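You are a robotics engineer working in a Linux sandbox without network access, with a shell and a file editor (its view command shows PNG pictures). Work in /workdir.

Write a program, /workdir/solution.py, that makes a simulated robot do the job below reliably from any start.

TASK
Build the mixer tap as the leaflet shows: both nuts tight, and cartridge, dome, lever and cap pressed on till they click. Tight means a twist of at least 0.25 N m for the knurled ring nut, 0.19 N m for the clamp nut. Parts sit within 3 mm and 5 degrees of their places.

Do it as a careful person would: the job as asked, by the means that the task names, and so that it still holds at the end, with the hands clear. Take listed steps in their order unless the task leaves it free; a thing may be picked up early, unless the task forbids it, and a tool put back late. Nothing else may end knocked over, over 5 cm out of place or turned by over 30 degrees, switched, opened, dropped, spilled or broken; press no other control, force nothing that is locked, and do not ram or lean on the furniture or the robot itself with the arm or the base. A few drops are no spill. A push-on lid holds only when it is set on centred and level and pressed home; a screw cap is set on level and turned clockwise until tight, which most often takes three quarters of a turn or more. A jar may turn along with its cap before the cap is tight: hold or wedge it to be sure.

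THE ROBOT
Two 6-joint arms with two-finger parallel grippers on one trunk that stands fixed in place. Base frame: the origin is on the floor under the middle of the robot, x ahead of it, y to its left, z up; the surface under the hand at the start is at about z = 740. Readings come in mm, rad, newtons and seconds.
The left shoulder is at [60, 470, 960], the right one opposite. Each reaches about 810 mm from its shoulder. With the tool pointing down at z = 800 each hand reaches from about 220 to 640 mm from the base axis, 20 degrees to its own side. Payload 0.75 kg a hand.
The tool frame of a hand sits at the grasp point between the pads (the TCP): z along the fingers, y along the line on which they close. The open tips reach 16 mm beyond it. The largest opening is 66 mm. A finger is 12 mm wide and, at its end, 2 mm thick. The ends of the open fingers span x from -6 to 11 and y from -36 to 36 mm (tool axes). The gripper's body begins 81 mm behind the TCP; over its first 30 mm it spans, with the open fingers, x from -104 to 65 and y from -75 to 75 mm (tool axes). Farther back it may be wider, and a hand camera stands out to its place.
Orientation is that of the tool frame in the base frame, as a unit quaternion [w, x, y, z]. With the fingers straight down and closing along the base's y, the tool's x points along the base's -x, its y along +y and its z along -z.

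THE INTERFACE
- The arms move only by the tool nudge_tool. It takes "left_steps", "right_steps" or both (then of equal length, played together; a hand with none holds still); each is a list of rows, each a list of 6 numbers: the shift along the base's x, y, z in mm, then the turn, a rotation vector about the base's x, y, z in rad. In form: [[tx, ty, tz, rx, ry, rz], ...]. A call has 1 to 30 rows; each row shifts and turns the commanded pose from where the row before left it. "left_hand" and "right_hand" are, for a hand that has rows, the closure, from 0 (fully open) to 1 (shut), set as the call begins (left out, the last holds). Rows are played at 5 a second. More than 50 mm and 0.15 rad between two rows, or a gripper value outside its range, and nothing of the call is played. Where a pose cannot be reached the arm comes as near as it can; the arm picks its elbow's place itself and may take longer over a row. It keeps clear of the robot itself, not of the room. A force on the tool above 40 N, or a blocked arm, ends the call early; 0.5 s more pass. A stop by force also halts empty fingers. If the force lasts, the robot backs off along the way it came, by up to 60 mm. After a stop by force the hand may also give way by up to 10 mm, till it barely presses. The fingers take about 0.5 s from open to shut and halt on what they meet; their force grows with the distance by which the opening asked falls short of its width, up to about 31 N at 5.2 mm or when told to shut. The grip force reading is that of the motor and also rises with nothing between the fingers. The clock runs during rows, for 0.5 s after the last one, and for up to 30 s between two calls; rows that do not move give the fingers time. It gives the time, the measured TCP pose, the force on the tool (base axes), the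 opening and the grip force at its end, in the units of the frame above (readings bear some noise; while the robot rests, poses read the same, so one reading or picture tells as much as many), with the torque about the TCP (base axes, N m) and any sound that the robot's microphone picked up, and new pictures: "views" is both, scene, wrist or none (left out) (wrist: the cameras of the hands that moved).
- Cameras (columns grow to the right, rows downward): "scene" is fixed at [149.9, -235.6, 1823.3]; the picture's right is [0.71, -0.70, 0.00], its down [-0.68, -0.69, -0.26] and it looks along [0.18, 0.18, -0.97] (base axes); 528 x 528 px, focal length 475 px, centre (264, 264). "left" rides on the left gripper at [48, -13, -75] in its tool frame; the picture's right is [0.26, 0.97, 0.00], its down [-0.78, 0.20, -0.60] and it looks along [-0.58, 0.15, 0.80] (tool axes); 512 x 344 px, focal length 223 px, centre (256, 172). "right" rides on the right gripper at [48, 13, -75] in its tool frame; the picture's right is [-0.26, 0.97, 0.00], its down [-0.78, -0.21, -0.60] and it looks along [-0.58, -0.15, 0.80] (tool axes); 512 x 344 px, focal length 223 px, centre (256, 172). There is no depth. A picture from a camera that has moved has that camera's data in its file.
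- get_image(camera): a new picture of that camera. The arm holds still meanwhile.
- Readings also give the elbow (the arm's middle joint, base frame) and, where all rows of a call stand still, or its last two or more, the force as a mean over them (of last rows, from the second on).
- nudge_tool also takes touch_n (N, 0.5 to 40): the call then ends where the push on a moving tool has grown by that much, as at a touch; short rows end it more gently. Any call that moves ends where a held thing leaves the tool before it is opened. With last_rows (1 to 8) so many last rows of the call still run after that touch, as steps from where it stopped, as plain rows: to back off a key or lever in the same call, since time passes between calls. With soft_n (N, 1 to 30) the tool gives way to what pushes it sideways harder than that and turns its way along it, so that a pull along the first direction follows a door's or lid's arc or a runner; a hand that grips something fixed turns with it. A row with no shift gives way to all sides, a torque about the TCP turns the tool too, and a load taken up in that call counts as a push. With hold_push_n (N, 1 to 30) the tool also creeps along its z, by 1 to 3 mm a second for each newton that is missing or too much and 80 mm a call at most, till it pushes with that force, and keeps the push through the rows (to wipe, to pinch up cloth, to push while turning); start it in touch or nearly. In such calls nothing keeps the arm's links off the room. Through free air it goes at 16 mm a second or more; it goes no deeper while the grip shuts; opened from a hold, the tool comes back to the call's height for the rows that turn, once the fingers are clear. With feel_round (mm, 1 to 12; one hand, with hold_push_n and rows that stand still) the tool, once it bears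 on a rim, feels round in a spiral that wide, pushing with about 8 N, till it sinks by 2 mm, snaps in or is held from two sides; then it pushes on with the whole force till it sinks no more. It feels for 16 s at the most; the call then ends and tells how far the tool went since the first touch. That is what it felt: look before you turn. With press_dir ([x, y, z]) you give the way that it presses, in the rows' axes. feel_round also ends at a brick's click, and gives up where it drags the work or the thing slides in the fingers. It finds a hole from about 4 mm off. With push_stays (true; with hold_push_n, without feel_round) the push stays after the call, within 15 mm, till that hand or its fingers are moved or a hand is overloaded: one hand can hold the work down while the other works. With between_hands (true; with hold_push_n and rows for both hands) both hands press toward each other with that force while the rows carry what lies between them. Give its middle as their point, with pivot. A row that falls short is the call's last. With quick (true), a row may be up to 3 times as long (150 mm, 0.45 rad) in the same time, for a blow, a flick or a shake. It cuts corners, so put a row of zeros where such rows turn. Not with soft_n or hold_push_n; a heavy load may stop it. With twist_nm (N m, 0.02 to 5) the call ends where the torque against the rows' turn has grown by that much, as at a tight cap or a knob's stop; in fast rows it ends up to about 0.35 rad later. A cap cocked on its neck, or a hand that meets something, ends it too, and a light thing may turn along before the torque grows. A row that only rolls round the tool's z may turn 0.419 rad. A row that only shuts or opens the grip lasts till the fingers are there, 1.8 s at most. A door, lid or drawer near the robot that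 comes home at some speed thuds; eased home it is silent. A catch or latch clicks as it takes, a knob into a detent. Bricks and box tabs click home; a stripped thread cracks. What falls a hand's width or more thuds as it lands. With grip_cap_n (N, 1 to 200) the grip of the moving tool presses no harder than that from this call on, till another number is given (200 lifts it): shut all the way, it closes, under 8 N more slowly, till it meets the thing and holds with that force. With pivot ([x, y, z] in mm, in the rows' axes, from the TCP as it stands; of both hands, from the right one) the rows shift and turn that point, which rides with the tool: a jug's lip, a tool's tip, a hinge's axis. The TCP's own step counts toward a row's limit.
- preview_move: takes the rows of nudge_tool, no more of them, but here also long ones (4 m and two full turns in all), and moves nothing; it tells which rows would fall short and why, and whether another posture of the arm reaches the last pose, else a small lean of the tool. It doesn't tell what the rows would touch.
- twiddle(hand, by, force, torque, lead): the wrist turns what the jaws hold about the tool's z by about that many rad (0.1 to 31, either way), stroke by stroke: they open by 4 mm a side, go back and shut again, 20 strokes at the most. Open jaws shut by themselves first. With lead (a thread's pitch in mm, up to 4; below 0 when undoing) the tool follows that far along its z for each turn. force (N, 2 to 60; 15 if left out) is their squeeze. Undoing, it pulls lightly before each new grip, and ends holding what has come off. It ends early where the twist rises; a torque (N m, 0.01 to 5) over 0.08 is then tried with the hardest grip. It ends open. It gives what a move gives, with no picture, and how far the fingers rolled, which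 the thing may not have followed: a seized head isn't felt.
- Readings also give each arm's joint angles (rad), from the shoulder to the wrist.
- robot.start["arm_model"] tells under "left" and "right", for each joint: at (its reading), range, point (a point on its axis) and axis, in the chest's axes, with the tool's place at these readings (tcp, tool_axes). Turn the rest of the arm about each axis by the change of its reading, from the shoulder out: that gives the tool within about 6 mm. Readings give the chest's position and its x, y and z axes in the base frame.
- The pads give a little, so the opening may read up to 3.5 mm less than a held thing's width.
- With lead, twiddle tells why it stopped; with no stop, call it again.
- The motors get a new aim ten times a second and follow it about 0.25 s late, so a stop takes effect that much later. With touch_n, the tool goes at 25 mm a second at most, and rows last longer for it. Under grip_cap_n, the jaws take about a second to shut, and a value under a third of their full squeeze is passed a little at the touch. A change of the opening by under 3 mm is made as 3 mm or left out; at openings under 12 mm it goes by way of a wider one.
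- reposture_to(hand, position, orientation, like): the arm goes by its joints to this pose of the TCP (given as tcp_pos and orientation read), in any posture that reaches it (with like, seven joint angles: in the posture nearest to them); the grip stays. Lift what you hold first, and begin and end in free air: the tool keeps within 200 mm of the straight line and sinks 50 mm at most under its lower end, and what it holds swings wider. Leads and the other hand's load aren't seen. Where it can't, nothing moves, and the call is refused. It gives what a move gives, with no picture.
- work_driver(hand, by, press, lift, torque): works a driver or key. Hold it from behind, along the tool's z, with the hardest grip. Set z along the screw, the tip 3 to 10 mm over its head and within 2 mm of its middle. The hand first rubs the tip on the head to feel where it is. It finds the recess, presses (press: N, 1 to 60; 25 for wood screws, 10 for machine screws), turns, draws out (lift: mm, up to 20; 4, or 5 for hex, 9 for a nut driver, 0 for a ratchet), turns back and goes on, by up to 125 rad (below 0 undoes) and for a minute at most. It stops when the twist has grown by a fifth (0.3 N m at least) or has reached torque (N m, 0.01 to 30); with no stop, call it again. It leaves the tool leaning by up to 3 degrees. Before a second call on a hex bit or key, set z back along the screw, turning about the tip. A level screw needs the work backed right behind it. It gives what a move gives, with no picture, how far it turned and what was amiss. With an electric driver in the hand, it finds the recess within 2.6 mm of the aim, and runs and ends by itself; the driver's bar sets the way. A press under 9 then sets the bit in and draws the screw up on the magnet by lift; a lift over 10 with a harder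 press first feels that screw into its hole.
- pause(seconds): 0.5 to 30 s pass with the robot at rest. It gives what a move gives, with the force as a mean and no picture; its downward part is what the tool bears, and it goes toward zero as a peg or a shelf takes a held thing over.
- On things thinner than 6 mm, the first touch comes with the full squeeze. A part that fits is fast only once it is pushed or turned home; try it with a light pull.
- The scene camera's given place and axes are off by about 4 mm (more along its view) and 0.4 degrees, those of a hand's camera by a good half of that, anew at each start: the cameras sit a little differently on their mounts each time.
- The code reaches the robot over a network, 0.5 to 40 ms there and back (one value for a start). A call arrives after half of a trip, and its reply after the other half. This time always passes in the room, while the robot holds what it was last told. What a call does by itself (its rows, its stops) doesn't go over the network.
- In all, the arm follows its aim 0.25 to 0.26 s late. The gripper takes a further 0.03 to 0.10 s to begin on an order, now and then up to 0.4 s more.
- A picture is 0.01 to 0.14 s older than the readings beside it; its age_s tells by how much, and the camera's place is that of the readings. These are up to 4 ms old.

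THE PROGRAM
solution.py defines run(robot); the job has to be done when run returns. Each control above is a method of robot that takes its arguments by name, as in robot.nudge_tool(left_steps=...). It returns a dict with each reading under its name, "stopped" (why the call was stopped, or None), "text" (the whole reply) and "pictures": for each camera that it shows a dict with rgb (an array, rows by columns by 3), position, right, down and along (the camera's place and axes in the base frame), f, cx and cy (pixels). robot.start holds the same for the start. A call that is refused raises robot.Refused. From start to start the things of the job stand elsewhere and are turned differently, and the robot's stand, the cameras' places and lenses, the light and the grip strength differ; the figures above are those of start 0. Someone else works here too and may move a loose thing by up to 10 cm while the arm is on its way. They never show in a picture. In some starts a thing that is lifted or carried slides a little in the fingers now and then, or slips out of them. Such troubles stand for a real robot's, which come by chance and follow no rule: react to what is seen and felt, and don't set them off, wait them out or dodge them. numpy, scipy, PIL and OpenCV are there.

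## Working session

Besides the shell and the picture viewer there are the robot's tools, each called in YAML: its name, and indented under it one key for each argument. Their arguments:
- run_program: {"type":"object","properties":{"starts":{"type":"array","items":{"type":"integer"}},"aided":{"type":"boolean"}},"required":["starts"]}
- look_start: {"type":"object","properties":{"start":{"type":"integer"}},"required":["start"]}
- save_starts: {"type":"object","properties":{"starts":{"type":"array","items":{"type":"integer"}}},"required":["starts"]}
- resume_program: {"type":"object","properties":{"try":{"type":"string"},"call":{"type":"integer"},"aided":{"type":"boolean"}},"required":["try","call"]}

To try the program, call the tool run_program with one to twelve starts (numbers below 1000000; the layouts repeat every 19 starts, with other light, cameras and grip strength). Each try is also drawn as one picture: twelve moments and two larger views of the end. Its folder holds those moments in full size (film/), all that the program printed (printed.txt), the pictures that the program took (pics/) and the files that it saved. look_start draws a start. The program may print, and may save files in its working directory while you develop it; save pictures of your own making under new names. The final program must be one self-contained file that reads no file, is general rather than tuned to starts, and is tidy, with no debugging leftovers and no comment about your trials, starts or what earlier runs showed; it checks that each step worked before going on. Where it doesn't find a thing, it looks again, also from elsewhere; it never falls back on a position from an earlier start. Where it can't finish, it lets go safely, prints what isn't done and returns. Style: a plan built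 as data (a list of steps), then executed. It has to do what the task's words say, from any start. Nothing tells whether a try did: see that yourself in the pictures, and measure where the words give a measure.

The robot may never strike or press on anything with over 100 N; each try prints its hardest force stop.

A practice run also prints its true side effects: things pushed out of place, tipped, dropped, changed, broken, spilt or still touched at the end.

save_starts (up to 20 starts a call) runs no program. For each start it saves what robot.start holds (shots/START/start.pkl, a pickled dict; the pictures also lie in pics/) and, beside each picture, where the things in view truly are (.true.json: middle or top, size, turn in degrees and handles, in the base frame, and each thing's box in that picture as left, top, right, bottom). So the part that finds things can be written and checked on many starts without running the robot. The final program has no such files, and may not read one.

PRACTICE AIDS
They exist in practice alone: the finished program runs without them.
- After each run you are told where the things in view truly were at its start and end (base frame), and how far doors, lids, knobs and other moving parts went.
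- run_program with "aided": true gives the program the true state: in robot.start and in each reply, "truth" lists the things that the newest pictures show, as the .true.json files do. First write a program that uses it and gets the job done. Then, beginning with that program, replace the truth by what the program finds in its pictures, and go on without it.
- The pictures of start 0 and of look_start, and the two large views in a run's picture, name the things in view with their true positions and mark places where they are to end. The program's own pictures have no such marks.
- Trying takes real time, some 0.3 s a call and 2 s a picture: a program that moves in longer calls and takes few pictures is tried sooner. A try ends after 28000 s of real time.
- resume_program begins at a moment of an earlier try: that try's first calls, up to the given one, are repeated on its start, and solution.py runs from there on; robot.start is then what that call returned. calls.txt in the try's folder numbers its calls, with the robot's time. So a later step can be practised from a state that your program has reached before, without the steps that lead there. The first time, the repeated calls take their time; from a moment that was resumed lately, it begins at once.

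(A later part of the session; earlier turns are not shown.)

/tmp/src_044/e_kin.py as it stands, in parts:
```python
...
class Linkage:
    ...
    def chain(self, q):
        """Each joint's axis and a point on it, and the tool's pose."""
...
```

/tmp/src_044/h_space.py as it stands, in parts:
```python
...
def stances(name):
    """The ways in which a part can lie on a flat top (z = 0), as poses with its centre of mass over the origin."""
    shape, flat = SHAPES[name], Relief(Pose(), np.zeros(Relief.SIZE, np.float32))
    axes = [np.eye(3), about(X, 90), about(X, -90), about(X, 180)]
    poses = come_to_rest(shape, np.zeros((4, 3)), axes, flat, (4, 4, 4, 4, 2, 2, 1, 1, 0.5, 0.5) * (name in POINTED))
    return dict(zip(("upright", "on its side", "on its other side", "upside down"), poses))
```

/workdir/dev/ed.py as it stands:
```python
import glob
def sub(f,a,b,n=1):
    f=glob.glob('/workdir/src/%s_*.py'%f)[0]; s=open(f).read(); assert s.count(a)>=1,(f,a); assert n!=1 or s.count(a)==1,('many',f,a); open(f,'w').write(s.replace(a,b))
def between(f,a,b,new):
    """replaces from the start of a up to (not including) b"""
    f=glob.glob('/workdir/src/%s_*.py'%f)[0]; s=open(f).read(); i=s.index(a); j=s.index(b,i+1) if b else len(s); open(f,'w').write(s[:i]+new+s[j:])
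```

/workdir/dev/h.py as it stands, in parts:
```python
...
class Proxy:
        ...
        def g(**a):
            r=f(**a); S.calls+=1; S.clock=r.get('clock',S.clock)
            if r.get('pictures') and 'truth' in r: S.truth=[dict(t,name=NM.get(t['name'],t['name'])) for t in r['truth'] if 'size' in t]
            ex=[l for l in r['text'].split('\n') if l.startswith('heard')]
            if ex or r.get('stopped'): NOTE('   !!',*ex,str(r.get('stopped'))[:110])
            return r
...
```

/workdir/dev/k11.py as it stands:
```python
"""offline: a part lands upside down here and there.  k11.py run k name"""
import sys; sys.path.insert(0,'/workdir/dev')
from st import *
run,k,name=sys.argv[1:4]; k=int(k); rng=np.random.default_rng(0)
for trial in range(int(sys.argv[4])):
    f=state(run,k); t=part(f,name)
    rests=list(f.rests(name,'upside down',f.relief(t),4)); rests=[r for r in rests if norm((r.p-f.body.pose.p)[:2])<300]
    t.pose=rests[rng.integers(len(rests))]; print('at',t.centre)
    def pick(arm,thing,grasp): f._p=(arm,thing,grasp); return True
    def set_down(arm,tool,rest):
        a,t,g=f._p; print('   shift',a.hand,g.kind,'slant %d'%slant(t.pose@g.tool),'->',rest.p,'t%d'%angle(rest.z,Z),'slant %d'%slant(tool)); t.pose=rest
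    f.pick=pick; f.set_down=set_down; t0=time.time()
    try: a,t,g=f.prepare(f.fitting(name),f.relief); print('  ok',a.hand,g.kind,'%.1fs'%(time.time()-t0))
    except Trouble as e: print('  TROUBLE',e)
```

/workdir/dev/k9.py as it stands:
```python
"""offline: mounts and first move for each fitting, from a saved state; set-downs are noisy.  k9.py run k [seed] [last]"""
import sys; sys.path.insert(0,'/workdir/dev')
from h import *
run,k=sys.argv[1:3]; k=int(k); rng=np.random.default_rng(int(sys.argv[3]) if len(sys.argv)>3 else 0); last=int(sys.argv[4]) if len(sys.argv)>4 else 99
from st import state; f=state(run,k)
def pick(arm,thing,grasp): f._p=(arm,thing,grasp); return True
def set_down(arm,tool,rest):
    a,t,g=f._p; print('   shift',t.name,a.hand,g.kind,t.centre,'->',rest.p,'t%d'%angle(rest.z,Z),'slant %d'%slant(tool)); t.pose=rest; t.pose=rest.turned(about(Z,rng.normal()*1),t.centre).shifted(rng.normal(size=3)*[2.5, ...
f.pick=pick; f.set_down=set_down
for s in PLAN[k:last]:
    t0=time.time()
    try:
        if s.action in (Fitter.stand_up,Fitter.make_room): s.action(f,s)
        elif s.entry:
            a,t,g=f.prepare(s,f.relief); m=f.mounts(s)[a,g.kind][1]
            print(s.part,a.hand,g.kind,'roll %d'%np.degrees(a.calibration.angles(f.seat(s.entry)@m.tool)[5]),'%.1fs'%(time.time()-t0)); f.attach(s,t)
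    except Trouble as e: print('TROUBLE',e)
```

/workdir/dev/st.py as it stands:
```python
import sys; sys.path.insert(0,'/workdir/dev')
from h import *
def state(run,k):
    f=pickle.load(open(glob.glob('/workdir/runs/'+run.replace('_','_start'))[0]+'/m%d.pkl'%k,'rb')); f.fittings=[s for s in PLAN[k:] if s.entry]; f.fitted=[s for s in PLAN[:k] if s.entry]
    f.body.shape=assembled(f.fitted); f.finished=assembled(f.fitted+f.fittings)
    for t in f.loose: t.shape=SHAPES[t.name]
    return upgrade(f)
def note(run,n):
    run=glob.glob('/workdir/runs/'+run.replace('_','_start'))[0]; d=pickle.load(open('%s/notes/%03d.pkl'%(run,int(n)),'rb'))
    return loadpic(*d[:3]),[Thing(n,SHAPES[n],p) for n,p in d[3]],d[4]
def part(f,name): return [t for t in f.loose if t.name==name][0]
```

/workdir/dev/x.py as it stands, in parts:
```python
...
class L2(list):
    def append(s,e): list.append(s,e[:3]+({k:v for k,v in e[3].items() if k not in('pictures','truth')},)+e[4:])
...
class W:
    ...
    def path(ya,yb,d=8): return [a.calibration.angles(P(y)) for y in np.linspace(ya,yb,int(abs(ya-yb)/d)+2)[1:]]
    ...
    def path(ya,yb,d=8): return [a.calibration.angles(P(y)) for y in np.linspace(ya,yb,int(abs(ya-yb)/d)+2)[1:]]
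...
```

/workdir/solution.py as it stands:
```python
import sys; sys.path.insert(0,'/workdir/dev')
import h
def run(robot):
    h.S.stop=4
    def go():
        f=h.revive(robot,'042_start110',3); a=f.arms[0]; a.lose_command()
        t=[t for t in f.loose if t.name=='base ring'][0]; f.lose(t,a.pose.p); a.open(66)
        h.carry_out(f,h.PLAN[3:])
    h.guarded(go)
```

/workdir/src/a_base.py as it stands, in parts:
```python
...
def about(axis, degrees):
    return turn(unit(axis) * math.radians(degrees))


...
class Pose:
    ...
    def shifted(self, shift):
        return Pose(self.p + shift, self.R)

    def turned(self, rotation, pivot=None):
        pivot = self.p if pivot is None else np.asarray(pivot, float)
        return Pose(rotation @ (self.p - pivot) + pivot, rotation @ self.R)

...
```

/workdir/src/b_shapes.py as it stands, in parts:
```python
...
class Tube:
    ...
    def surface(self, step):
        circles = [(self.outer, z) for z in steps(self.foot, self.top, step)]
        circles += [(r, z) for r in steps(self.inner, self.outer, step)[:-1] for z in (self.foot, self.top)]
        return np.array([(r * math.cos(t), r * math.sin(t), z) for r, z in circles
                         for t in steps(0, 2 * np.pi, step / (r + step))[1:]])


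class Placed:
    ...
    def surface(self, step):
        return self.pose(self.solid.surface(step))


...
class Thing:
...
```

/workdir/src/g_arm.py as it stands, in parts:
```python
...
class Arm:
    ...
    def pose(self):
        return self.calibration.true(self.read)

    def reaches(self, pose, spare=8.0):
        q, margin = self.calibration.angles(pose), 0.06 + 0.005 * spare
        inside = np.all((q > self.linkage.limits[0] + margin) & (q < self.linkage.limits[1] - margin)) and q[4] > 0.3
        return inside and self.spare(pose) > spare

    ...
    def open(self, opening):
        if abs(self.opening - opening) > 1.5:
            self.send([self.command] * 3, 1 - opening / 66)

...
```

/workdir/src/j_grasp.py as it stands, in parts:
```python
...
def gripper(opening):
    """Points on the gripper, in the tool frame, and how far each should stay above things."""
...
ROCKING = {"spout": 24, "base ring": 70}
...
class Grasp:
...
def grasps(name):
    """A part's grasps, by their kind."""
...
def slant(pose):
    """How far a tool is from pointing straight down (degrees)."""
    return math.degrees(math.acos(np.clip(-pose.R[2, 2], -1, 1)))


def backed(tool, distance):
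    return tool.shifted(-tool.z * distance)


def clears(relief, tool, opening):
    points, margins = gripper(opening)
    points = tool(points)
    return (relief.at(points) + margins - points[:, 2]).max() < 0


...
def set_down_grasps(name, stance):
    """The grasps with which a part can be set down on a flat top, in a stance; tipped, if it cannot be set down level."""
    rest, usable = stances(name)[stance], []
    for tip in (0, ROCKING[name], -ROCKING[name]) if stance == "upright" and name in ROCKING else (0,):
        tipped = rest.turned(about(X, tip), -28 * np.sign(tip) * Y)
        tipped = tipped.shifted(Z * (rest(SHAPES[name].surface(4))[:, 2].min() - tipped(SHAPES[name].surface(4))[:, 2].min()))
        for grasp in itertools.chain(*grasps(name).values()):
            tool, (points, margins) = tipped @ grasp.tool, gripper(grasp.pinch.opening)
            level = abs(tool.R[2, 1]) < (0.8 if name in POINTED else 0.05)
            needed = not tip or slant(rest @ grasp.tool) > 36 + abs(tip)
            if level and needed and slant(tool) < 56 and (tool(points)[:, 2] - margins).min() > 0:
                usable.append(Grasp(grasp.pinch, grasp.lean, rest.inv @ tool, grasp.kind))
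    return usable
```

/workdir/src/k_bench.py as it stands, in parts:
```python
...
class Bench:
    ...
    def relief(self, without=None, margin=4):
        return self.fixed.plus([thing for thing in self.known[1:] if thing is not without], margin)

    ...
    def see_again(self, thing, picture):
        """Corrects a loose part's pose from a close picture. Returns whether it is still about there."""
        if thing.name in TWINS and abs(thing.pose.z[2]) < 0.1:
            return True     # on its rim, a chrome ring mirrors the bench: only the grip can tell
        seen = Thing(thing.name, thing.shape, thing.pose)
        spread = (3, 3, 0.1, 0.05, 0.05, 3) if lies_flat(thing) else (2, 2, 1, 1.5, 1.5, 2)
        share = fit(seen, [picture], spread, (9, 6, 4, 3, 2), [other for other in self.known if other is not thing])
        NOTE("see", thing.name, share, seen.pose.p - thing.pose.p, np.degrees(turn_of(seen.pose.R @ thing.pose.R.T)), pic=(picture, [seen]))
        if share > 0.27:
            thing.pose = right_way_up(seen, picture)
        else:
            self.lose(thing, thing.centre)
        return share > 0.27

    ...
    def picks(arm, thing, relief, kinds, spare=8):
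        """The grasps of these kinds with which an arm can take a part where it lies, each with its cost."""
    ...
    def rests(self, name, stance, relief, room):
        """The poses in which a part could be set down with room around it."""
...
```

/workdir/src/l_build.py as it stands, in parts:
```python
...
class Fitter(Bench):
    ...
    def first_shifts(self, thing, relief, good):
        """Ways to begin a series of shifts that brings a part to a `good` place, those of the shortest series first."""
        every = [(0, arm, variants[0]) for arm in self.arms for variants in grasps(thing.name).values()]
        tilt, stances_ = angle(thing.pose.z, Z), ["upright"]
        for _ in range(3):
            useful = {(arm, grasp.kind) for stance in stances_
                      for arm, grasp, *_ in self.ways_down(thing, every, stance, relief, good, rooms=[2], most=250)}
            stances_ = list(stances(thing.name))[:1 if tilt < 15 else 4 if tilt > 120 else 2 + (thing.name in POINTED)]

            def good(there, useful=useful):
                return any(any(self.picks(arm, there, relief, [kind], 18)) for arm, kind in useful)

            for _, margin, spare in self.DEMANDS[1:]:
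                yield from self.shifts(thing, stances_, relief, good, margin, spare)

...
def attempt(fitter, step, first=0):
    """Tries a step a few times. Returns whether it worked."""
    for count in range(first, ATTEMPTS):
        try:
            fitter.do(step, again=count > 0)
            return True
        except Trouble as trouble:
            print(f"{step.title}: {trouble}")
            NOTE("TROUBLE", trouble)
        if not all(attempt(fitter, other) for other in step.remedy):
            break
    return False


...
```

```bash
cd /workdir; export OMP_NUM_THREADS=1; python3 - <<'E'
import sys; sys.path.insert(0,'dev')
from ed import *
sub('l','''            stances_ = list(stances(thing.name))[:1 if tilt < 15 else 4 if tilt > 120 else 2 + (thing.name in POINTED)]
''','''            stances_ = list(stances(thing.name))[:1 if tilt < 15 else 4 if tilt > 120 else 2 + (thing.name in POINTED)]
            stances_ = [stance for stance in stances_ if thing.name not in RINGS or "side" not in stance]     # a ring would roll
''')
sub('k','''        if thing.name in TWINS and abs(thing.pose.z[2]) < 0.1:
            return True     # on its rim, a chrome ring mirrors the bench: only the grip can tell
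''','')
E
cat > /tmp/w/d.py <<'E'
import sys; sys.path.insert(0,'/workdir/dev')
from st import *
import collections
name='base ring'
print(collections.Counter(g.kind for g in set_down_grasps(name,'upright')).keys())
for run in ('042_110','044_115'):
    f=state(run,3); t=part(f,name); rel=f.relief(t,7)
    for lean in (125,-125):
      for arm in f.arms:
        ok=[r.p[:2] for r in f.rests(name,'upside down',rel,2) if any(f.picks(arm,Thing(name,t.shape,r),rel,[(0,lean,0)],18))]
        ok2=[]
        for r in f.rests(name,'upright',rel,2):
            for v in set_down_grasps(name,'upright'):
                if v.kind==(0,lean,0) and all(clears(rel,p,66) and arm.reaches(p) for p in (r@v.tool,backed(r@v.tool,42))): ok2.append(r.p[:2]); break
        print(run,lean,arm.hand,len(list(f.rests(name,'upright',rel,2))),'pick',len(ok),np.array(ok[::max(1,len(ok)//5)]).round().tolist(),'down',len(ok2),np.array(ok2[::max(1,len(ok2)//5)]).round().tolist())
E
cd /tmp/w; python3 d.py
```

```text
dict_keys([(0, -45, 0), (0, -40, 0), (0, -35, 0), (0, -30, 0), (0, -25, 0), (0, -20, 0), (0, -15, 0), (0, -10, 0), (0, -5, 0), (0, 0, 0), (0, 5, 0), (0, 10, 0), (0, 15, 0), (0, 20, 0), (0, 25, 0), (0, 30, 0), (0, 35, 0), (0, 40, 0), (0, 45, 0), (0, 50, 0), (0, 55, 0), (0, -125, 0), (0, -120, 0), (0, -115, 0), (0, -110, 0), (0, 110, 0), (0, 115, 0), (0, 120, 0), (0, 125, 0)])
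042_110 125 left 407 pick 24 [[489.0, 133.0], [489.0, 133.0], [489.0, 133.0], [489.0, 133.0], [489.0, 133.0], [489.0, 133.0]] down 99 [[284.0, -95.0], [285.0, 133.0], [296.0, -11.0], [297.0, 217.0], [309.0, 181.0], [525.0, 132.0]]
042_110 125 right 407 pick 24 [[463.0, -299.0], [463.0, -299.0], [463.0, -299.0], [463.0, -299.0], [463.0, -299.0], [463.0, -299.0]] down 69 [[283.0, -227.0], [284.0, 61.0], [296.0, -203.0], [297.0, 121.0], [309.0, 145.0], [607.0, -324.0]]
042_110 -125 left 407 pick 1562 [[284.0, -47.0], [501.0, 133.0], [297.0, 193.0], [296.0, -11.0], [284.0, 85.0], [657.0, 264.0]] down 89 [[284.0, -95.0], [285.0, 109.0], [285.0, 313.0], [297.0, 145.0], [308.0, 73.0], [513.0, 120.0]]
042_110 -125 right 407 pick 1104 [[284.0, 61.0], [655.0, -300.0], [619.0, -312.0], [297.0, 121.0], [285.0, 133.0], [667.0, -336.0]] down 49 [[283.0, -383.0], [284.0, 25.0], [285.0, 133.0], [296.0, -11.0], [296.0, 97.0], [309.0, 145.0]]
044_115 125 left 546 pick 228 [[441.0, 180.0], [453.0, 204.0], [453.0, 204.0], [441.0, 192.0], [465.0, 204.0], [465.0, 192.0]] down 114 [[285.0, -180.0], [285.0, 84.0], [297.0, -72.0], [297.0, 216.0], [309.0, 144.0], [513.0, 24.0]]
044_115 125 right 546 pick 48 [[393.0, -228.0], [393.0, -216.0], [393.0, -228.0], [393.0, -216.0], [393.0, -228.0], [393.0, -216.0]] down 97 [[285.0, -492.0], [285.0, -72.0], [285.0, 156.0], [297.0, 36.0], [309.0, 24.0], [609.0, -396.0]]
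044_115 -125 left 546 pick 1092 [[285.0, -168.0], [297.0, 72.0], [297.0, -24.0], [285.0, 96.0], [285.0, -24.0], [501.0, 36.0]] down 96 [[285.0, -180.0], [285.0, 48.0], [297.0, -156.0], [297.0, 72.0], [309.0, -96.0], [489.0, 24.0]]
044_115 -125 right 546 pick 1446 [[285.0, -336.0], [657.0, -384.0], [393.0, -252.0], [285.0, 168.0], [285.0, -24.0], [669.0, -360.0]] down 92 [[285.0, -324.0], [285.0, -108.0], [285.0, 132.0], [297.0, -168.0], [297.0, 144.0], [597.0, -528.0]]
```

```bash
cd /workdir; export OMP_NUM_THREADS=1; python3 - <<'E'
import sys; sys.path.insert(0,'dev')
from ed import *
s=open('src/j_grasp.py').read(); k=s.index('    rest, usable = stances(name)[stance], []')
s=s[:k]+'''    rest, surface, usable = stances(name)[stance], SHAPES[name].surface(4), []
    tips = (0, ROCKING[name], -ROCKING[name]) if stance == "upright" and name in ROCKING else (0,)
    for tip, grasp in itertools.product(tips, itertools.chain(*grasps(name).values())):
        axis = X if name in POINTED else grasp.tool.R[:, 1]
        tipped = rest.turned(about(axis, tip), 28 * np.sign(tip) * np.cross(axis, Z))
        tool = tipped.shifted(Z * (rest(surface)[:, 2].min() - tipped(surface)[:, 2].min())) @ grasp.tool
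        points, margins = gripper(grasp.pinch.opening)
        level, needed = abs(tool.R[2, 1]) < (0.8 if name in POINTED else 0.05), not tip or slant(rest @ grasp.tool) > 36 + abs(tip)
        if level and needed and slant(tool) < 56 and (tool(points)[:, 2] - margins).min() > 0:
            usable.append(Grasp(grasp.pinch, grasp.lean, rest.inv @ tool, grasp.kind))
    return usable
'''
open('src/j_grasp.py','w').write(s)
E
cd /tmp/w; python3 /workdir/dev/k11.py 042_110 3 "base ring" 8;  python3 /workdir/dev/k11.py 044_115 3 "base ring" 6
```

```text
at [296.8 181.2 746.5]
   shift right (0, -125, 0) slant 54 -> [296.8 181.2 740. ] t0 slant 54
  ok left (0, -20, 0) 1.5s
at [296.  -58.8 746.5]
  TROUBLE there is no way to take hold of the base ring
at [295.9 -94.8 746.5]
  TROUBLE there is no way to take hold of the base ring
at [308.1 -10.8 746.5]
   shift left (0, -125, 0) slant 55 -> [513.1 288.5 756. ] t0 slant 54
  ok left (0, -20, 0) 0.8s
at [296.6 133.2 746.5]
   shift right (0, -125, 0) slant 54 -> [296.6 133.2 740. ] t0 slant 54
  ok left (0, -20, 0) 0.8s
at [644.9 228.1 746.5]
   shift left (0, -125, 0) slant 55 -> [525.1 288.5 756. ] t0 slant 54
  ok left (0, -20, 0) 0.7s
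at [608.  -47.8 746.5]
  TROUBLE there is no way to take hold of the base ring
at [296.8 193.2 746.5]
   shift left (0, -125, 0) slant 54 -> [513.1 288.5 756. ] t0 slant 54
  ok left (0, -20, 0) 1.0s
at [ 416.8 -215.8  762.5]
   shift right (0, 125, 0) slant 55 -> [ 392.8 -227.8  756. ] t0 slant 55
  ok right (0, 0, 0) 1.7s
at [ 308.8 -227.9  746.5]
  TROUBLE there is no way to take hold of the base ring
at [ 308.8 -263.9  746.5]
  TROUBLE there is no way to take hold of the base ring
at [488.7  36.2 762.5]
   shift left (0, 125, 0) slant 55 -> [296.7  12.1 740. ] t0 slant 55
  ok right (0, 0, 0) 0.5s
at [308.7 132.1 746.5]
  TROUBLE there is no way to take hold of the base ring
at [656.7 144.3 746.5]
   shift left (0, -125, 0) slant 55 -> [296.7 120.1 740. ] t0 slant 55
  ok right (0, 15, 0) 0.4s
```

```bash
cd /workdir; export OMP_NUM_THREADS=1; python3 - <<'E'
import sys; sys.path.insert(0,'dev')
from ed import *
sub('l','"side" not in stance]','"on its" not in stance]')
E
cd /tmp/w; python3 /workdir/dev/k11.py 042_110 3 "base ring" 8;  python3 /workdir/dev/k11.py 044_115 3 "base ring" 6
```

```text
at [296.8 181.2 746.5]
   shift right (0, -125, 0) slant 54 -> [296.8 181.2 740. ] t0 slant 54
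  ok left (0, -20, 0) 1.1s
at [296.  -58.8 746.5]
   shift left (0, 180, 0) slant 0 -> [296.1 -10.8 752. ] t179 slant 0
   shift left (0, -125, 0) slant 55 -> [296.1 -10.8 740. ] t0 slant 55
  ok right (0, -20, 0) 2.8s
at [295.9 -94.8 746.5]
   shift right (0, 180, 0) slant 0 -> [296.1 -10.8 752. ] t179 slant 0
   shift left (0, -125, 0) slant 55 -> [296.1 -10.8 740. ] t0 slant 55
  ok right (0, -20, 0) 2.2s
at [308.1 -10.8 746.5]
   shift left (0, -125, 0) slant 55 -> [513.1 288.5 756. ] t0 slant 54
  ok left (0, -20, 0) 0.5s
at [296.6 133.2 746.5]
   shift right (0, -125, 0) slant 54 -> [296.6 133.2 740. ] t0 slant 54
  ok left (0, -20, 0) 0.6s
at [644.9 228.1 746.5]
   shift left (0, -125, 0) slant 55 -> [525.1 288.5 756. ] t0 slant 54
  ok left (0, -20, 0) 0.4s
at [608.  -47.8 746.5]
  TROUBLE there is no way to take hold of the base ring
at [296.8 193.2 746.5]
   shift left (0, -125, 0) slant 54 -> [513.1 288.5 756. ] t0 slant 54
  ok left (0, -20, 0) 0.5s
at [ 416.8 -215.8  762.5]
   shift right (0, 125, 0) slant 55 -> [ 392.8 -227.8  756. ] t0 slant 55
  ok right (0, 0, 0) 2.2s
at [ 308.8 -227.9  746.5]
   shift right (0, 180, 0) slant 0 -> [ 392.8 -227.8  768. ] t179 slant 0
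   shift right (0, 125, 0) slant 55 -> [ 392.8 -227.8  756. ] t0 slant 55
  ok right (0, 0, 0) 3.7s
at [ 308.8 -263.9  746.5]
   shift right (0, 180, 0) slant 0 -> [ 392.8 -227.8  768. ] t179 slant 0
   shift right (0, 125, 0) slant 55 -> [ 392.8 -227.8  756. ] t0 slant 55
  ok right (0, 0, 0) 3.6s
at [488.7  36.2 762.5]
   shift left (0, 125, 0) slant 55 -> [296.7  12.1 740. ] t0 slant 55
  ok right (0, 0, 0) 0.5s
at [308.7 132.1 746.5]
   shift left (0, 180, 0) slant 0 -> [452.6 180.2 768. ] t179 slant 0
   shift left (0, 125, 0) slant 55 -> [296.7 120.1 740. ] t0 slant 55
  ok right (0, 15, 0) 2.6s
at [656.7 144.3 746.5]
   shift left (0, -125, 0) slant 55 -> [296.7 120.1 740. ] t0 slant 55
  ok right (0, 15, 0) 0.3s
```

resume_program:
  try: "042_start110"
  call: 149
  aided: true

```text
start 110: the program ran to its end; ended at 498 s after 89 calls; force stops 0; side effects: none; picture: runs/049_start110/film.png
truly, at the start (base frame, mm): base seal middle [416.0, 126.0, 765.0], turned -90.0 degrees; base ring middle [542.0, 351.0, 758.0], turned -10.0 degrees; slide ring middle [416.0, 211.0, 766.0], turned -90.0 degrees; swivel spout middle [528.0, -200.0, 787.0], turned 0.0 degrees; slide ring middle [516.0, 211.0, 766.0], turned -90.0 degrees; limiter ring middle [362.0, -40.0, 760.0], turned -78.0 degrees; knurled ring nut middle [366.0, 289.0, 762.0], turned -92.0 degrees; tap cartridge middle [459.0, -134.0, 773.0], turned 44.0 degrees; clamp nut middle [441.0, 308.0, 766.0], turned 179.0 degrees; dome cover middle [370.0, -116.0, 772.0], turned 59.0 degrees; mixer lever middle [346.0, -269.0, 769.0], turned -59.0 degrees; lever cap middle [441.0, -250.0, 761.0], turned -95.0 degrees; tap body middle [491.0, 1.0, 820.0], turned -90.0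 degrees; tap parts board middle [466.0, 1.0, 760.0], turned -90.0 degrees; fudge box middle [496.0, -412.0, 749.0], turned -3.0 degrees; leaflet middle [749.0, -25.0, 873.0], turned -83.0 degrees
truly, at the end (base frame, mm): base seal middle [491.0, 1.0, 772.0], turned 1.0 degrees; base ring middle [491.0, 1.0, 781.0], turned 179.0 degrees; slide ring middle [416.0, 211.0, 766.0], turned -90.0 degrees; swivel spout middle [528.0, -200.0, 787.0], turned 0.0 degrees; slide ring middle [516.0, 211.0, 766.0], turned -90.0 degrees; limiter ring middle [362.0, -40.0, 760.0], turned -78.0 degrees; knurled ring nut middle [366.0, 289.0, 762.0], turned -92.0 degrees; tap cartridge middle [461.0, -142.0, 790.0], turned -157.0 degrees; clamp nut middle [441.0, 308.0, 766.0], turned 179.0 degrees; dome cover middle [370.0, -116.0, 772.0], turned 59.0 degrees; mixer lever middle [346.0, -269.0, 769.0], turned -59.0 degrees; lever cap middle [441.0, -250.0, 761.0], turned -95.0 degrees; tap body middle [491.0, 1.0, 820.0], turned -90.0 degrees; tap parts board middle [466.0, 1.0, 760.0], turned -90.0 degrees; leaflet middle [749.0, -25.0, 873.0], turned -83.0 degrees; brown mailer left front ear middle [319.0, -561.0, 741.0], turned to -0.0 degrees (shut 90.0, open 0.0)
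truly, parts that move: brown mailer left front ear turns from 90 (shut) to 0 (open) degrees: -0 at the start, -0 to -0 on the way, -0 at the end; brown mailer left inner wall turns from 90 (shut) to 0 (open) degrees: 0 at the start, 0 to 0 on the way, 0 at the end; brown mailer left wall top turns from 90 (shut) to 0 (open) degrees: 0 at the start, 0 to 0 on the way, 0 at the end; brown mailer left outer wall turns from 90 (shut) to 0 (open) degrees: -0 at the start, -0 to -0 on the way, -0 at the end
stopped as asked
clock 497 cpu 18 calls 89 rss 311
```

```bash
cd /workdir; cut -c1-200 runs/049_start110/log.txt | grep -v " lower "
```

```text
313.3 STEP fit the base ring (3) cpu 0 calls 1
329.7 searched base ring False (([521.9 93.3 770.4] 16.07)) #1 base ring [521.9 93.3 770.4] t16 0.66
329.7 pick left base ring (0 -10 0) [521.9 93.3 770.4] tilt 16.07 slant 6.27 
340.2 see base ring 0.67 [-0.2 0.8 0.5] [0.3 -0.4 0.2] #2 T[528.0 95.0 770.0] t162 y85
340.2 pick left base ring (0 170 0) [521.6 94.3 771.8] tilt 164.12 slant 6.18 
345.0 see base ring 0.63 [-0.1 -0.2 -0.2] [-0.4 1.7 -0.9] #3 T[528.0 95.0 770.0] t162 y85
351.2 at [0.5 -0.5 0.2] [-7.4 6.2 1.0] 
354.7 set down base ring [296.5 85.2 752.0] tilt 180.00 slant 10.00 
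360.9 load base ring 57.60 0.49 [0.3 -0.3 -0.8] [-0.0 0.1 -0.1] #4 T[303.0 84.0 767.0] t178 y115
364.1 down [0.9 -1.5 1.8] [-4.4 8.2 7.0] 
368.9 see base ring 0.53 [0.3 -0.2 0.0] [-0.0 -0.0 0.0] #5 T[305.0 84.0 746.0] t180 y115
368.9 pick right base ring (0 -125 0) [297.9 83.5 746.5] tilt 180.00 slant 55.00 
381.7 see base ring 0.38 [0.5 2.7 0.0] [0.0 0.0 -0.0] #6 T[305.0 84.0 746.0] t180 y115
388.8 at [1.6 0.3 1.2] [-3.9 -9.1 6.1] 
392.3 set down base ring [296.5 85.2 740.0] tilt 0.00 slant 55.00 
405.3 load base ring 57.80 0.39 [-0.1 -0.1 0.6] [0.0 0.7 -0.3] #7 T[303.0 111.0 795.0] t71 y35
409.4 down [-0.1 1.1 -0.8] [-4.5 -6.2 5.1] 
414.4 see base ring 0.36 [4.9 -5.0 -0.0] [-0.0 -0.0 0.0] #8 T[309.0 80.0 746.0] t0 y64
414.4 pick left base ring (0 -20 0) [300.7 80.9 745.5] tilt 0.00 slant 20.00 
426.0 see base ring 0.00 [0.0 0.0 0.0] [0.0 0.0 0.0] #9 T[319.0 177.0 746.0] t0 y58
440.1 searched base ring False (([312.6 175.9 745.5] 0.01)) #10 base ring [312.6 175.9 745.5] t0 0.68
440.1 pick left base ring (0 -20 0) [312.6 175.9 745.5] tilt 0.01 slant 19.99 
449.2 see base ring 0.38 [-0.3 0.3 -0.0] [0.0 -0.0 -0.0] #11 T[319.0 177.0 746.0] t0 y58
455.4 at [-1.0 -0.1 0.0] [0.8 -0.3 3.1] 
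474.2 load base ring 57.20 0.40 [0.2 0.1 -1.8] [0.1 0.1 0.2] #12 T[491.0 1.0 907.0] t0 y178
474.2 body 0.69 plate 69.76 [0.5 0.3 0.0] -0.27 #13 T[491.0 1.0 820.0] t0 y-90
479.6 over left (0 -20 0) 20.05 [0.2 -0.1 135.3 -0.4 0.1] 
497.7 STOP (4)
```

```bash
cd /workdir; export OMP_NUM_THREADS=1 OPENBLAS_NUM_THREADS=1; cd /tmp/w; (for r in 044_114 044_115 044_116 044_119 044_121 044_125 044_127 044_128 044_131 044_147; do python3 /workdir/dev/k9.py $r 1 > k9_$r.txt 2>&1; done) & (for r in 042_95 042_97 042_98 042_100 042_102 042_104 042_108 042_109 042_110 042_113; do python3 /workdir/dev/k9.py $r 1 > k9_$r.txt 2>&1; done); wait; grep -c shift k9_04*.txt | tr '\n' ' '; grep -E "TROUBLE|Error|Trace" k9_04*.txt; grep -h shift k9_04*.txt | grep -E "ring|seal" | grep -v " t0 " ; grep -h "shift base ring" k9_04*.txt
```

```text
k9_042_100.txt:6 k9_042_102.txt:9 k9_042_104.txt:3 k9_042_108.txt:8 k9_042_109.txt:9 k9_042_110.txt:4 k9_042_113.txt:7 k9_042_95.txt:7 k9_042_97.txt:8 k9_042_98.txt:12 k9_044_114.txt:7 k9_044_115.txt:6 k9_044_116.txt:8 k9_044_119.txt:6 k9_044_121.txt:9 k9_044_125.txt:8 k9_044_127.txt:8 k9_044_128.txt:7 k9_044_131.txt:5 k9_044_147.txt:9    shift base ring left (0, 15, 0) [522.5  21.5 761.4] -> [309.5  19.1 740. ] t0 slant 15
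   shift base ring left (0, 10, 0) [511.6  79.3 761.4] -> [298.6  63.9 740. ] t0 slant 9
   shift base ring left (0, 30, 0) [570.1  26.7 761.2] -> [307.9 -22.9 740. ] t0 slant 30
   shift base ring left (0, -25, 0) [536.7 349.  757.7] -> [513.1 288.5 756. ] t0 slant 25
   shift base ring left (0, 5, 0) [512.3  84.4 761.5] -> [299.3  80.6 740. ] t0 slant 4
   shift base ring left (0, 15, 0) [515.1  38.4 761.4] -> [302.1  35.7 740. ] t0 slant 15
   shift base ring left (0, 20, 0) [516.1  21.  761.3] -> [302.9   5.1 740. ] t0 slant 19
   shift base ring left (0, 20, 0) [534.6  35.3 761.4] -> [296.7  12.1 740. ] t0 slant 20
   shift base ring left (0, 15, 0) [512.4  33.3 761.5] -> [299.4  27.4 740. ] t0 slant 14
   shift base ring left (0, 15, 0) [515.2  32.7 761.4] -> [302.2  29.8 740. ] t0 slant 14
   shift base ring left (0, 5, 0) [510.3  82.  761.5] -> [297.1  77.6 740. ] t0 slant 5
   shift base ring left (0, 10, 0) [514.3  79.6 761.4] -> [301.3  63.4 740. ] t0 slant 9
   shift base ring left (0, 30, 0) [554.9  25.5 760.9] -> [292.7 -23.9 740. ] t0 slant 30
   shift base ring left (0, 25, 0) [562.5  31.6 761.4] -> [300.3 -17.7 740. ] t0 slant 24
```

```bash
cd /workdir; python3 - <<'E'
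import sys; sys.path.insert(0,'dev')
from ed import *
sub('l','        except Trouble as trouble:\n','        except (Trouble, ValueError) as trouble:    # or a fit had nothing to go on\n')
E
cat dev/build.py; python3 dev/build.py /workdir/solution.py; python3 -c "
import ast,sys
s=open('/workdir/solution.py').read(); t=ast.parse(s); print(len(s.split('\n')),max(map(len,s.split('\n'))))
import re; print(re.findall(r'NOTE|OPTIONS|truth|open\(.[\w/]+\.',s))
names={n.id for n in ast.walk(t) if isinstance(n,ast.Name) and isinstance(n.ctx,ast.Load)}|{n.attr for n in ast.walk(t) if isinstance(n,ast.Attribute)}
defs={n.name for n in ast.walk(t) if isinstance(n,(ast.FunctionDef,ast.ClassDef))}|{n.id for n in ast.walk(t) if isinstance(n,ast.Name) and isinstance(n.ctx,ast.Store)}
print(sorted(d for d in defs-names if not d.startswith('_')))
"; sed -n 1,125p solution.py
```

```text
"""concatenates src into a self-contained solution (argv[1], default /workdir/final.py)"""
import glob,re,sys
s=''.join(open(f).read() for f in sorted(glob.glob('/workdir/src/[a-z]_*.py')))
s=''.join(l for l in s.splitlines(True) if not re.match(r'\s*(NOTE\(|OPTIONS\.)',l))
out=sys.argv[1] if len(sys.argv)>1 else '/workdir/final.py'
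open(out,'w').write(s); compile(s,out,'exec'); print(out,len(s.splitlines()),'lines; longest',max(map(len,s.splitlines())))
/workdir/solution.py 2320 lines; longest 140
2321 140
['open(load.', 'open(top.']
['run', 'strengths', 'wrap']
import functools
import itertools
import math
import re
from dataclasses import dataclass

import cv2
import numpy as np
from scipy.spatial.transform import Rotation

X, Y, Z = np.eye(3)
DOWN = np.diag([-1.0, 1.0, -1.0])   # fingers straight down, closing along the base's y
HANDS = ("left", "right")


class Trouble(Exception):
    """A step did not work out."""


# ---------------------------------------------------------------- geometry

def turn(vector):
    return cv2.Rodrigues(np.asarray(vector, float))[0]


def turn_of(matrix):
    return Rotation.from_matrix(matrix).as_rotvec()


def about(axis, degrees):
    return turn(unit(axis) * math.radians(degrees))


def unit(v):
    v = np.asarray(v, float)
    return v / (np.linalg.norm(v, axis=-1, keepdims=True) + 1e-12)


def norm(v):
    return np.linalg.norm(v, axis=-1)


def angle(a, b):
    return math.degrees(math.acos(np.clip(unit(a) @ unit(b), -1, 1)))


def bearing(v):
    return math.degrees(math.atan2(v[1], v[0]))


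def wrap(degrees):
    return (degrees + 180) % 360 - 180


def swing(a, b):
    """The least rotation that takes direction a to direction b."""
    axis = np.cross(a, b)
    if norm(axis) < 1e-9:
        axis = np.cross(a, X if abs(unit(a)[0]) < 0.9 else Y)
    return about(axis, angle(a, b))


class Pose:
    """A place p (mm) and axes R; poses compose with @, and calling one maps points."""

    def __init__(self, p=(0, 0, 0), R=np.eye(3)):
        self.p, self.R = np.array(p, float), np.array(R, float)

    def __call__(self, points):
        return np.asarray(points, float) @ self.R.T + self.p

    def __matmul__(self, other):
        return Pose(self(other.p), self.R @ other.R)

    @property
    def inv(self):
        return Pose(-self.p @ self.R, self.R.T)

    @property
    def z(self):
        return self.R[:, 2]

    def shifted(self, shift):
        return Pose(self.p + shift, self.R)

    def turned(self, rotation, pivot=None):
        pivot = self.p if pivot is None else np.asarray(pivot, float)
        return Pose(rotation @ (self.p - pivot) + pivot, rotation @ self.R)

    def toward(self, other, share):
        return Pose(self.p + (other.p - self.p) * share, turn(turn_of(other.R @ self.R.T) * share) @ self.R)

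    def gap(self, other):
        """Distance (mm) and angle (degrees) to another pose."""
        return norm(other.p - self.p), math.degrees(norm(turn_of(other.R @ self.R.T)))


# ---------------------------------------------------------------- shapes

# How a surface differs in colour from what lies beside it; ANY takes an edge of either sense.
BRIGHT = unit([1, 1, 1])
DARK = -BRIGHT
RED = unit([1, -0.6, -0.4])
BRASS = unit([0.7, 0.15, -0.85])
BLUE = unit([-0.7, -0.15, 0.85])
WOOD = unit([1, 0.3, -0.4])
METAL = np.array([12, -12, 0])   # lighter or darker, but less green than the board and the table
ANY = np.zeros(3)
IN, OUT, TOP, FOOT = -1, 1, 1, -1
SKYLINE, CREASE, FLANK, UNDER = range(4)


def wire(centres, tangents, side, face, radius, tint, kind, step):
    """Samples of a rounded edge between two faces with the normals `side` and `face`."""
    rows = np.zeros((len(centres), 18))
    for k, part in enumerate((centres, tangents, side, face, tint)):
        rows[:, 3 * k:3 * k + 3] = part
    rows[:, 15:] = radius, kind, step
    return rows


def rim(r, z, side, face, tint, kind=SKYLINE, radius=0.0):
    """A circular edge about the z axis. A SKYLINE shows only as an outline, a CREASE always, an UNDER only with its face."""
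    t = np.linspace(0, 2 * np.pi, int(max(r * 2.2, 20)), endpoint=False)
    out = np.c_[np.cos(t), np.sin(t), 0 * t]
```

```bash
cd /workdir; ls src dev; wc -l src/*.py solution.py; sed -n 1,80p src/a_base.py; grep -n "wrap(\|strengths" src/*.py dev/*.py | head -20; cat dev/build.py
```

```text
dev:
__pycache__
all.sh
b0.py
ba.py
br.py
br2.py
build.py
cal0.py
cal1.py
cal2.py
callno.py
ed.py
g0.py
geo0.py
h.py
ih.py
k0.py
k1.py
k10.py
k11.py
k2.py
k3.py
k4.py
k5.py
k6.py
k7.py
k8.py
k9.py
lg.py
lib0.py
mont.py
n.py
plot.py
rf.py
s0.py
s1.py
s2.py
s3.py
s4.py
s5.py
s6.py
src.py
st.py
stub.py
sv.py
tr.py
v0.py
x.py

src:
a_base.py
b_shapes.py
c_models.py
d_vision.py
e_kin.py
f_fit.py
g_arm.py
h_space.py
i_find.py
j_grasp.py
k_bench.py
l_build.py
    95 src/a_base.py
   191 src/b_shapes.py
    67 src/c_models.py
   119 src/d_vision.py
    91 src/e_kin.py
    95 src/f_fit.py
   254 src/g_arm.py
    88 src/h_space.py
   290 src/i_find.py
   126 src/j_grasp.py
   349 src/k_bench.py
   582 src/l_build.py
  2320 solution.py
  4667 total
import functools
import itertools
import math
import re
from dataclasses import dataclass

import cv2
import numpy as np
from scipy.spatial.transform import Rotation

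X, Y, Z = np.eye(3)
DOWN = np.diag([-1.0, 1.0, -1.0])   # fingers straight down, closing along the base's y
HANDS = ("left", "right")


class Trouble(Exception):
    """A step did not work out."""


# ---------------------------------------------------------------- geometry

def turn(vector):
    return cv2.Rodrigues(np.asarray(vector, float))[0]


def turn_of(matrix):
    return Rotation.from_matrix(matrix).as_rotvec()


def about(axis, degrees):
    return turn(unit(axis) * math.radians(degrees))


def unit(v):
    v = np.asarray(v, float)
    return v / (np.linalg.norm(v, axis=-1, keepdims=True) + 1e-12)


def norm(v):
    return np.linalg.norm(v, axis=-1)


def angle(a, b):
    return math.degrees(math.acos(np.clip(unit(a) @ unit(b), -1, 1)))


def bearing(v):
    return math.degrees(math.atan2(v[1], v[0]))


def wrap(degrees):
    return (degrees + 180) % 360 - 180


def swing(a, b):
    """The least rotation that takes direction a to direction b."""
    axis = np.cross(a, b)
    if norm(axis) < 1e-9:
        axis = np.cross(a, X if abs(unit(a)[0]) < 0.9 else Y)
    return about(axis, angle(a, b))


class Pose:
    """A place p (mm) and axes R; poses compose with @, and calling one maps points."""

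    def __init__(self, p=(0, 0, 0), R=np.eye(3)):
        self.p, self.R = np.array(p, float), np.array(R, float)

    def __call__(self, points):
        return np.asarray(points, float) @ self.R.T + self.p

    def __matmul__(self, other):
        return Pose(self(other.p), self.R @ other.R)

    @property
    def inv(self):
        return Pose(-self.p @ self.R, self.R.T)

    @property
    def z(self):
src/a_base.py:51:def wrap(degrees):
src/d_vision.py:19:    strengths: np.ndarray
dev/x.py:161:        a.grip(66); a.follow(path(yawof(a) if abs(wrap(yawof(a)-y1))>20 else y1,y0)); a.settle(P(y0),.8,(0,0,12)); a.grip(0); a.grip(0)
"""concatenates src into a self-contained solution (argv[1], default /workdir/final.py)"""
import glob,re,sys
s=''.join(open(f).read() for f in sorted(glob.glob('/workdir/src/[a-z]_*.py')))
s=''.join(l for l in s.splitlines(True) if not re.match(r'\s*(NOTE\(|OPTIONS\.)',l))
out=sys.argv[1] if len(sys.argv)>1 else '/workdir/final.py'
open(out,'w').write(s); compile(s,out,'exec'); print(out,len(s.splitlines()),'lines; longest',max(map(len,s.splitlines())))
```

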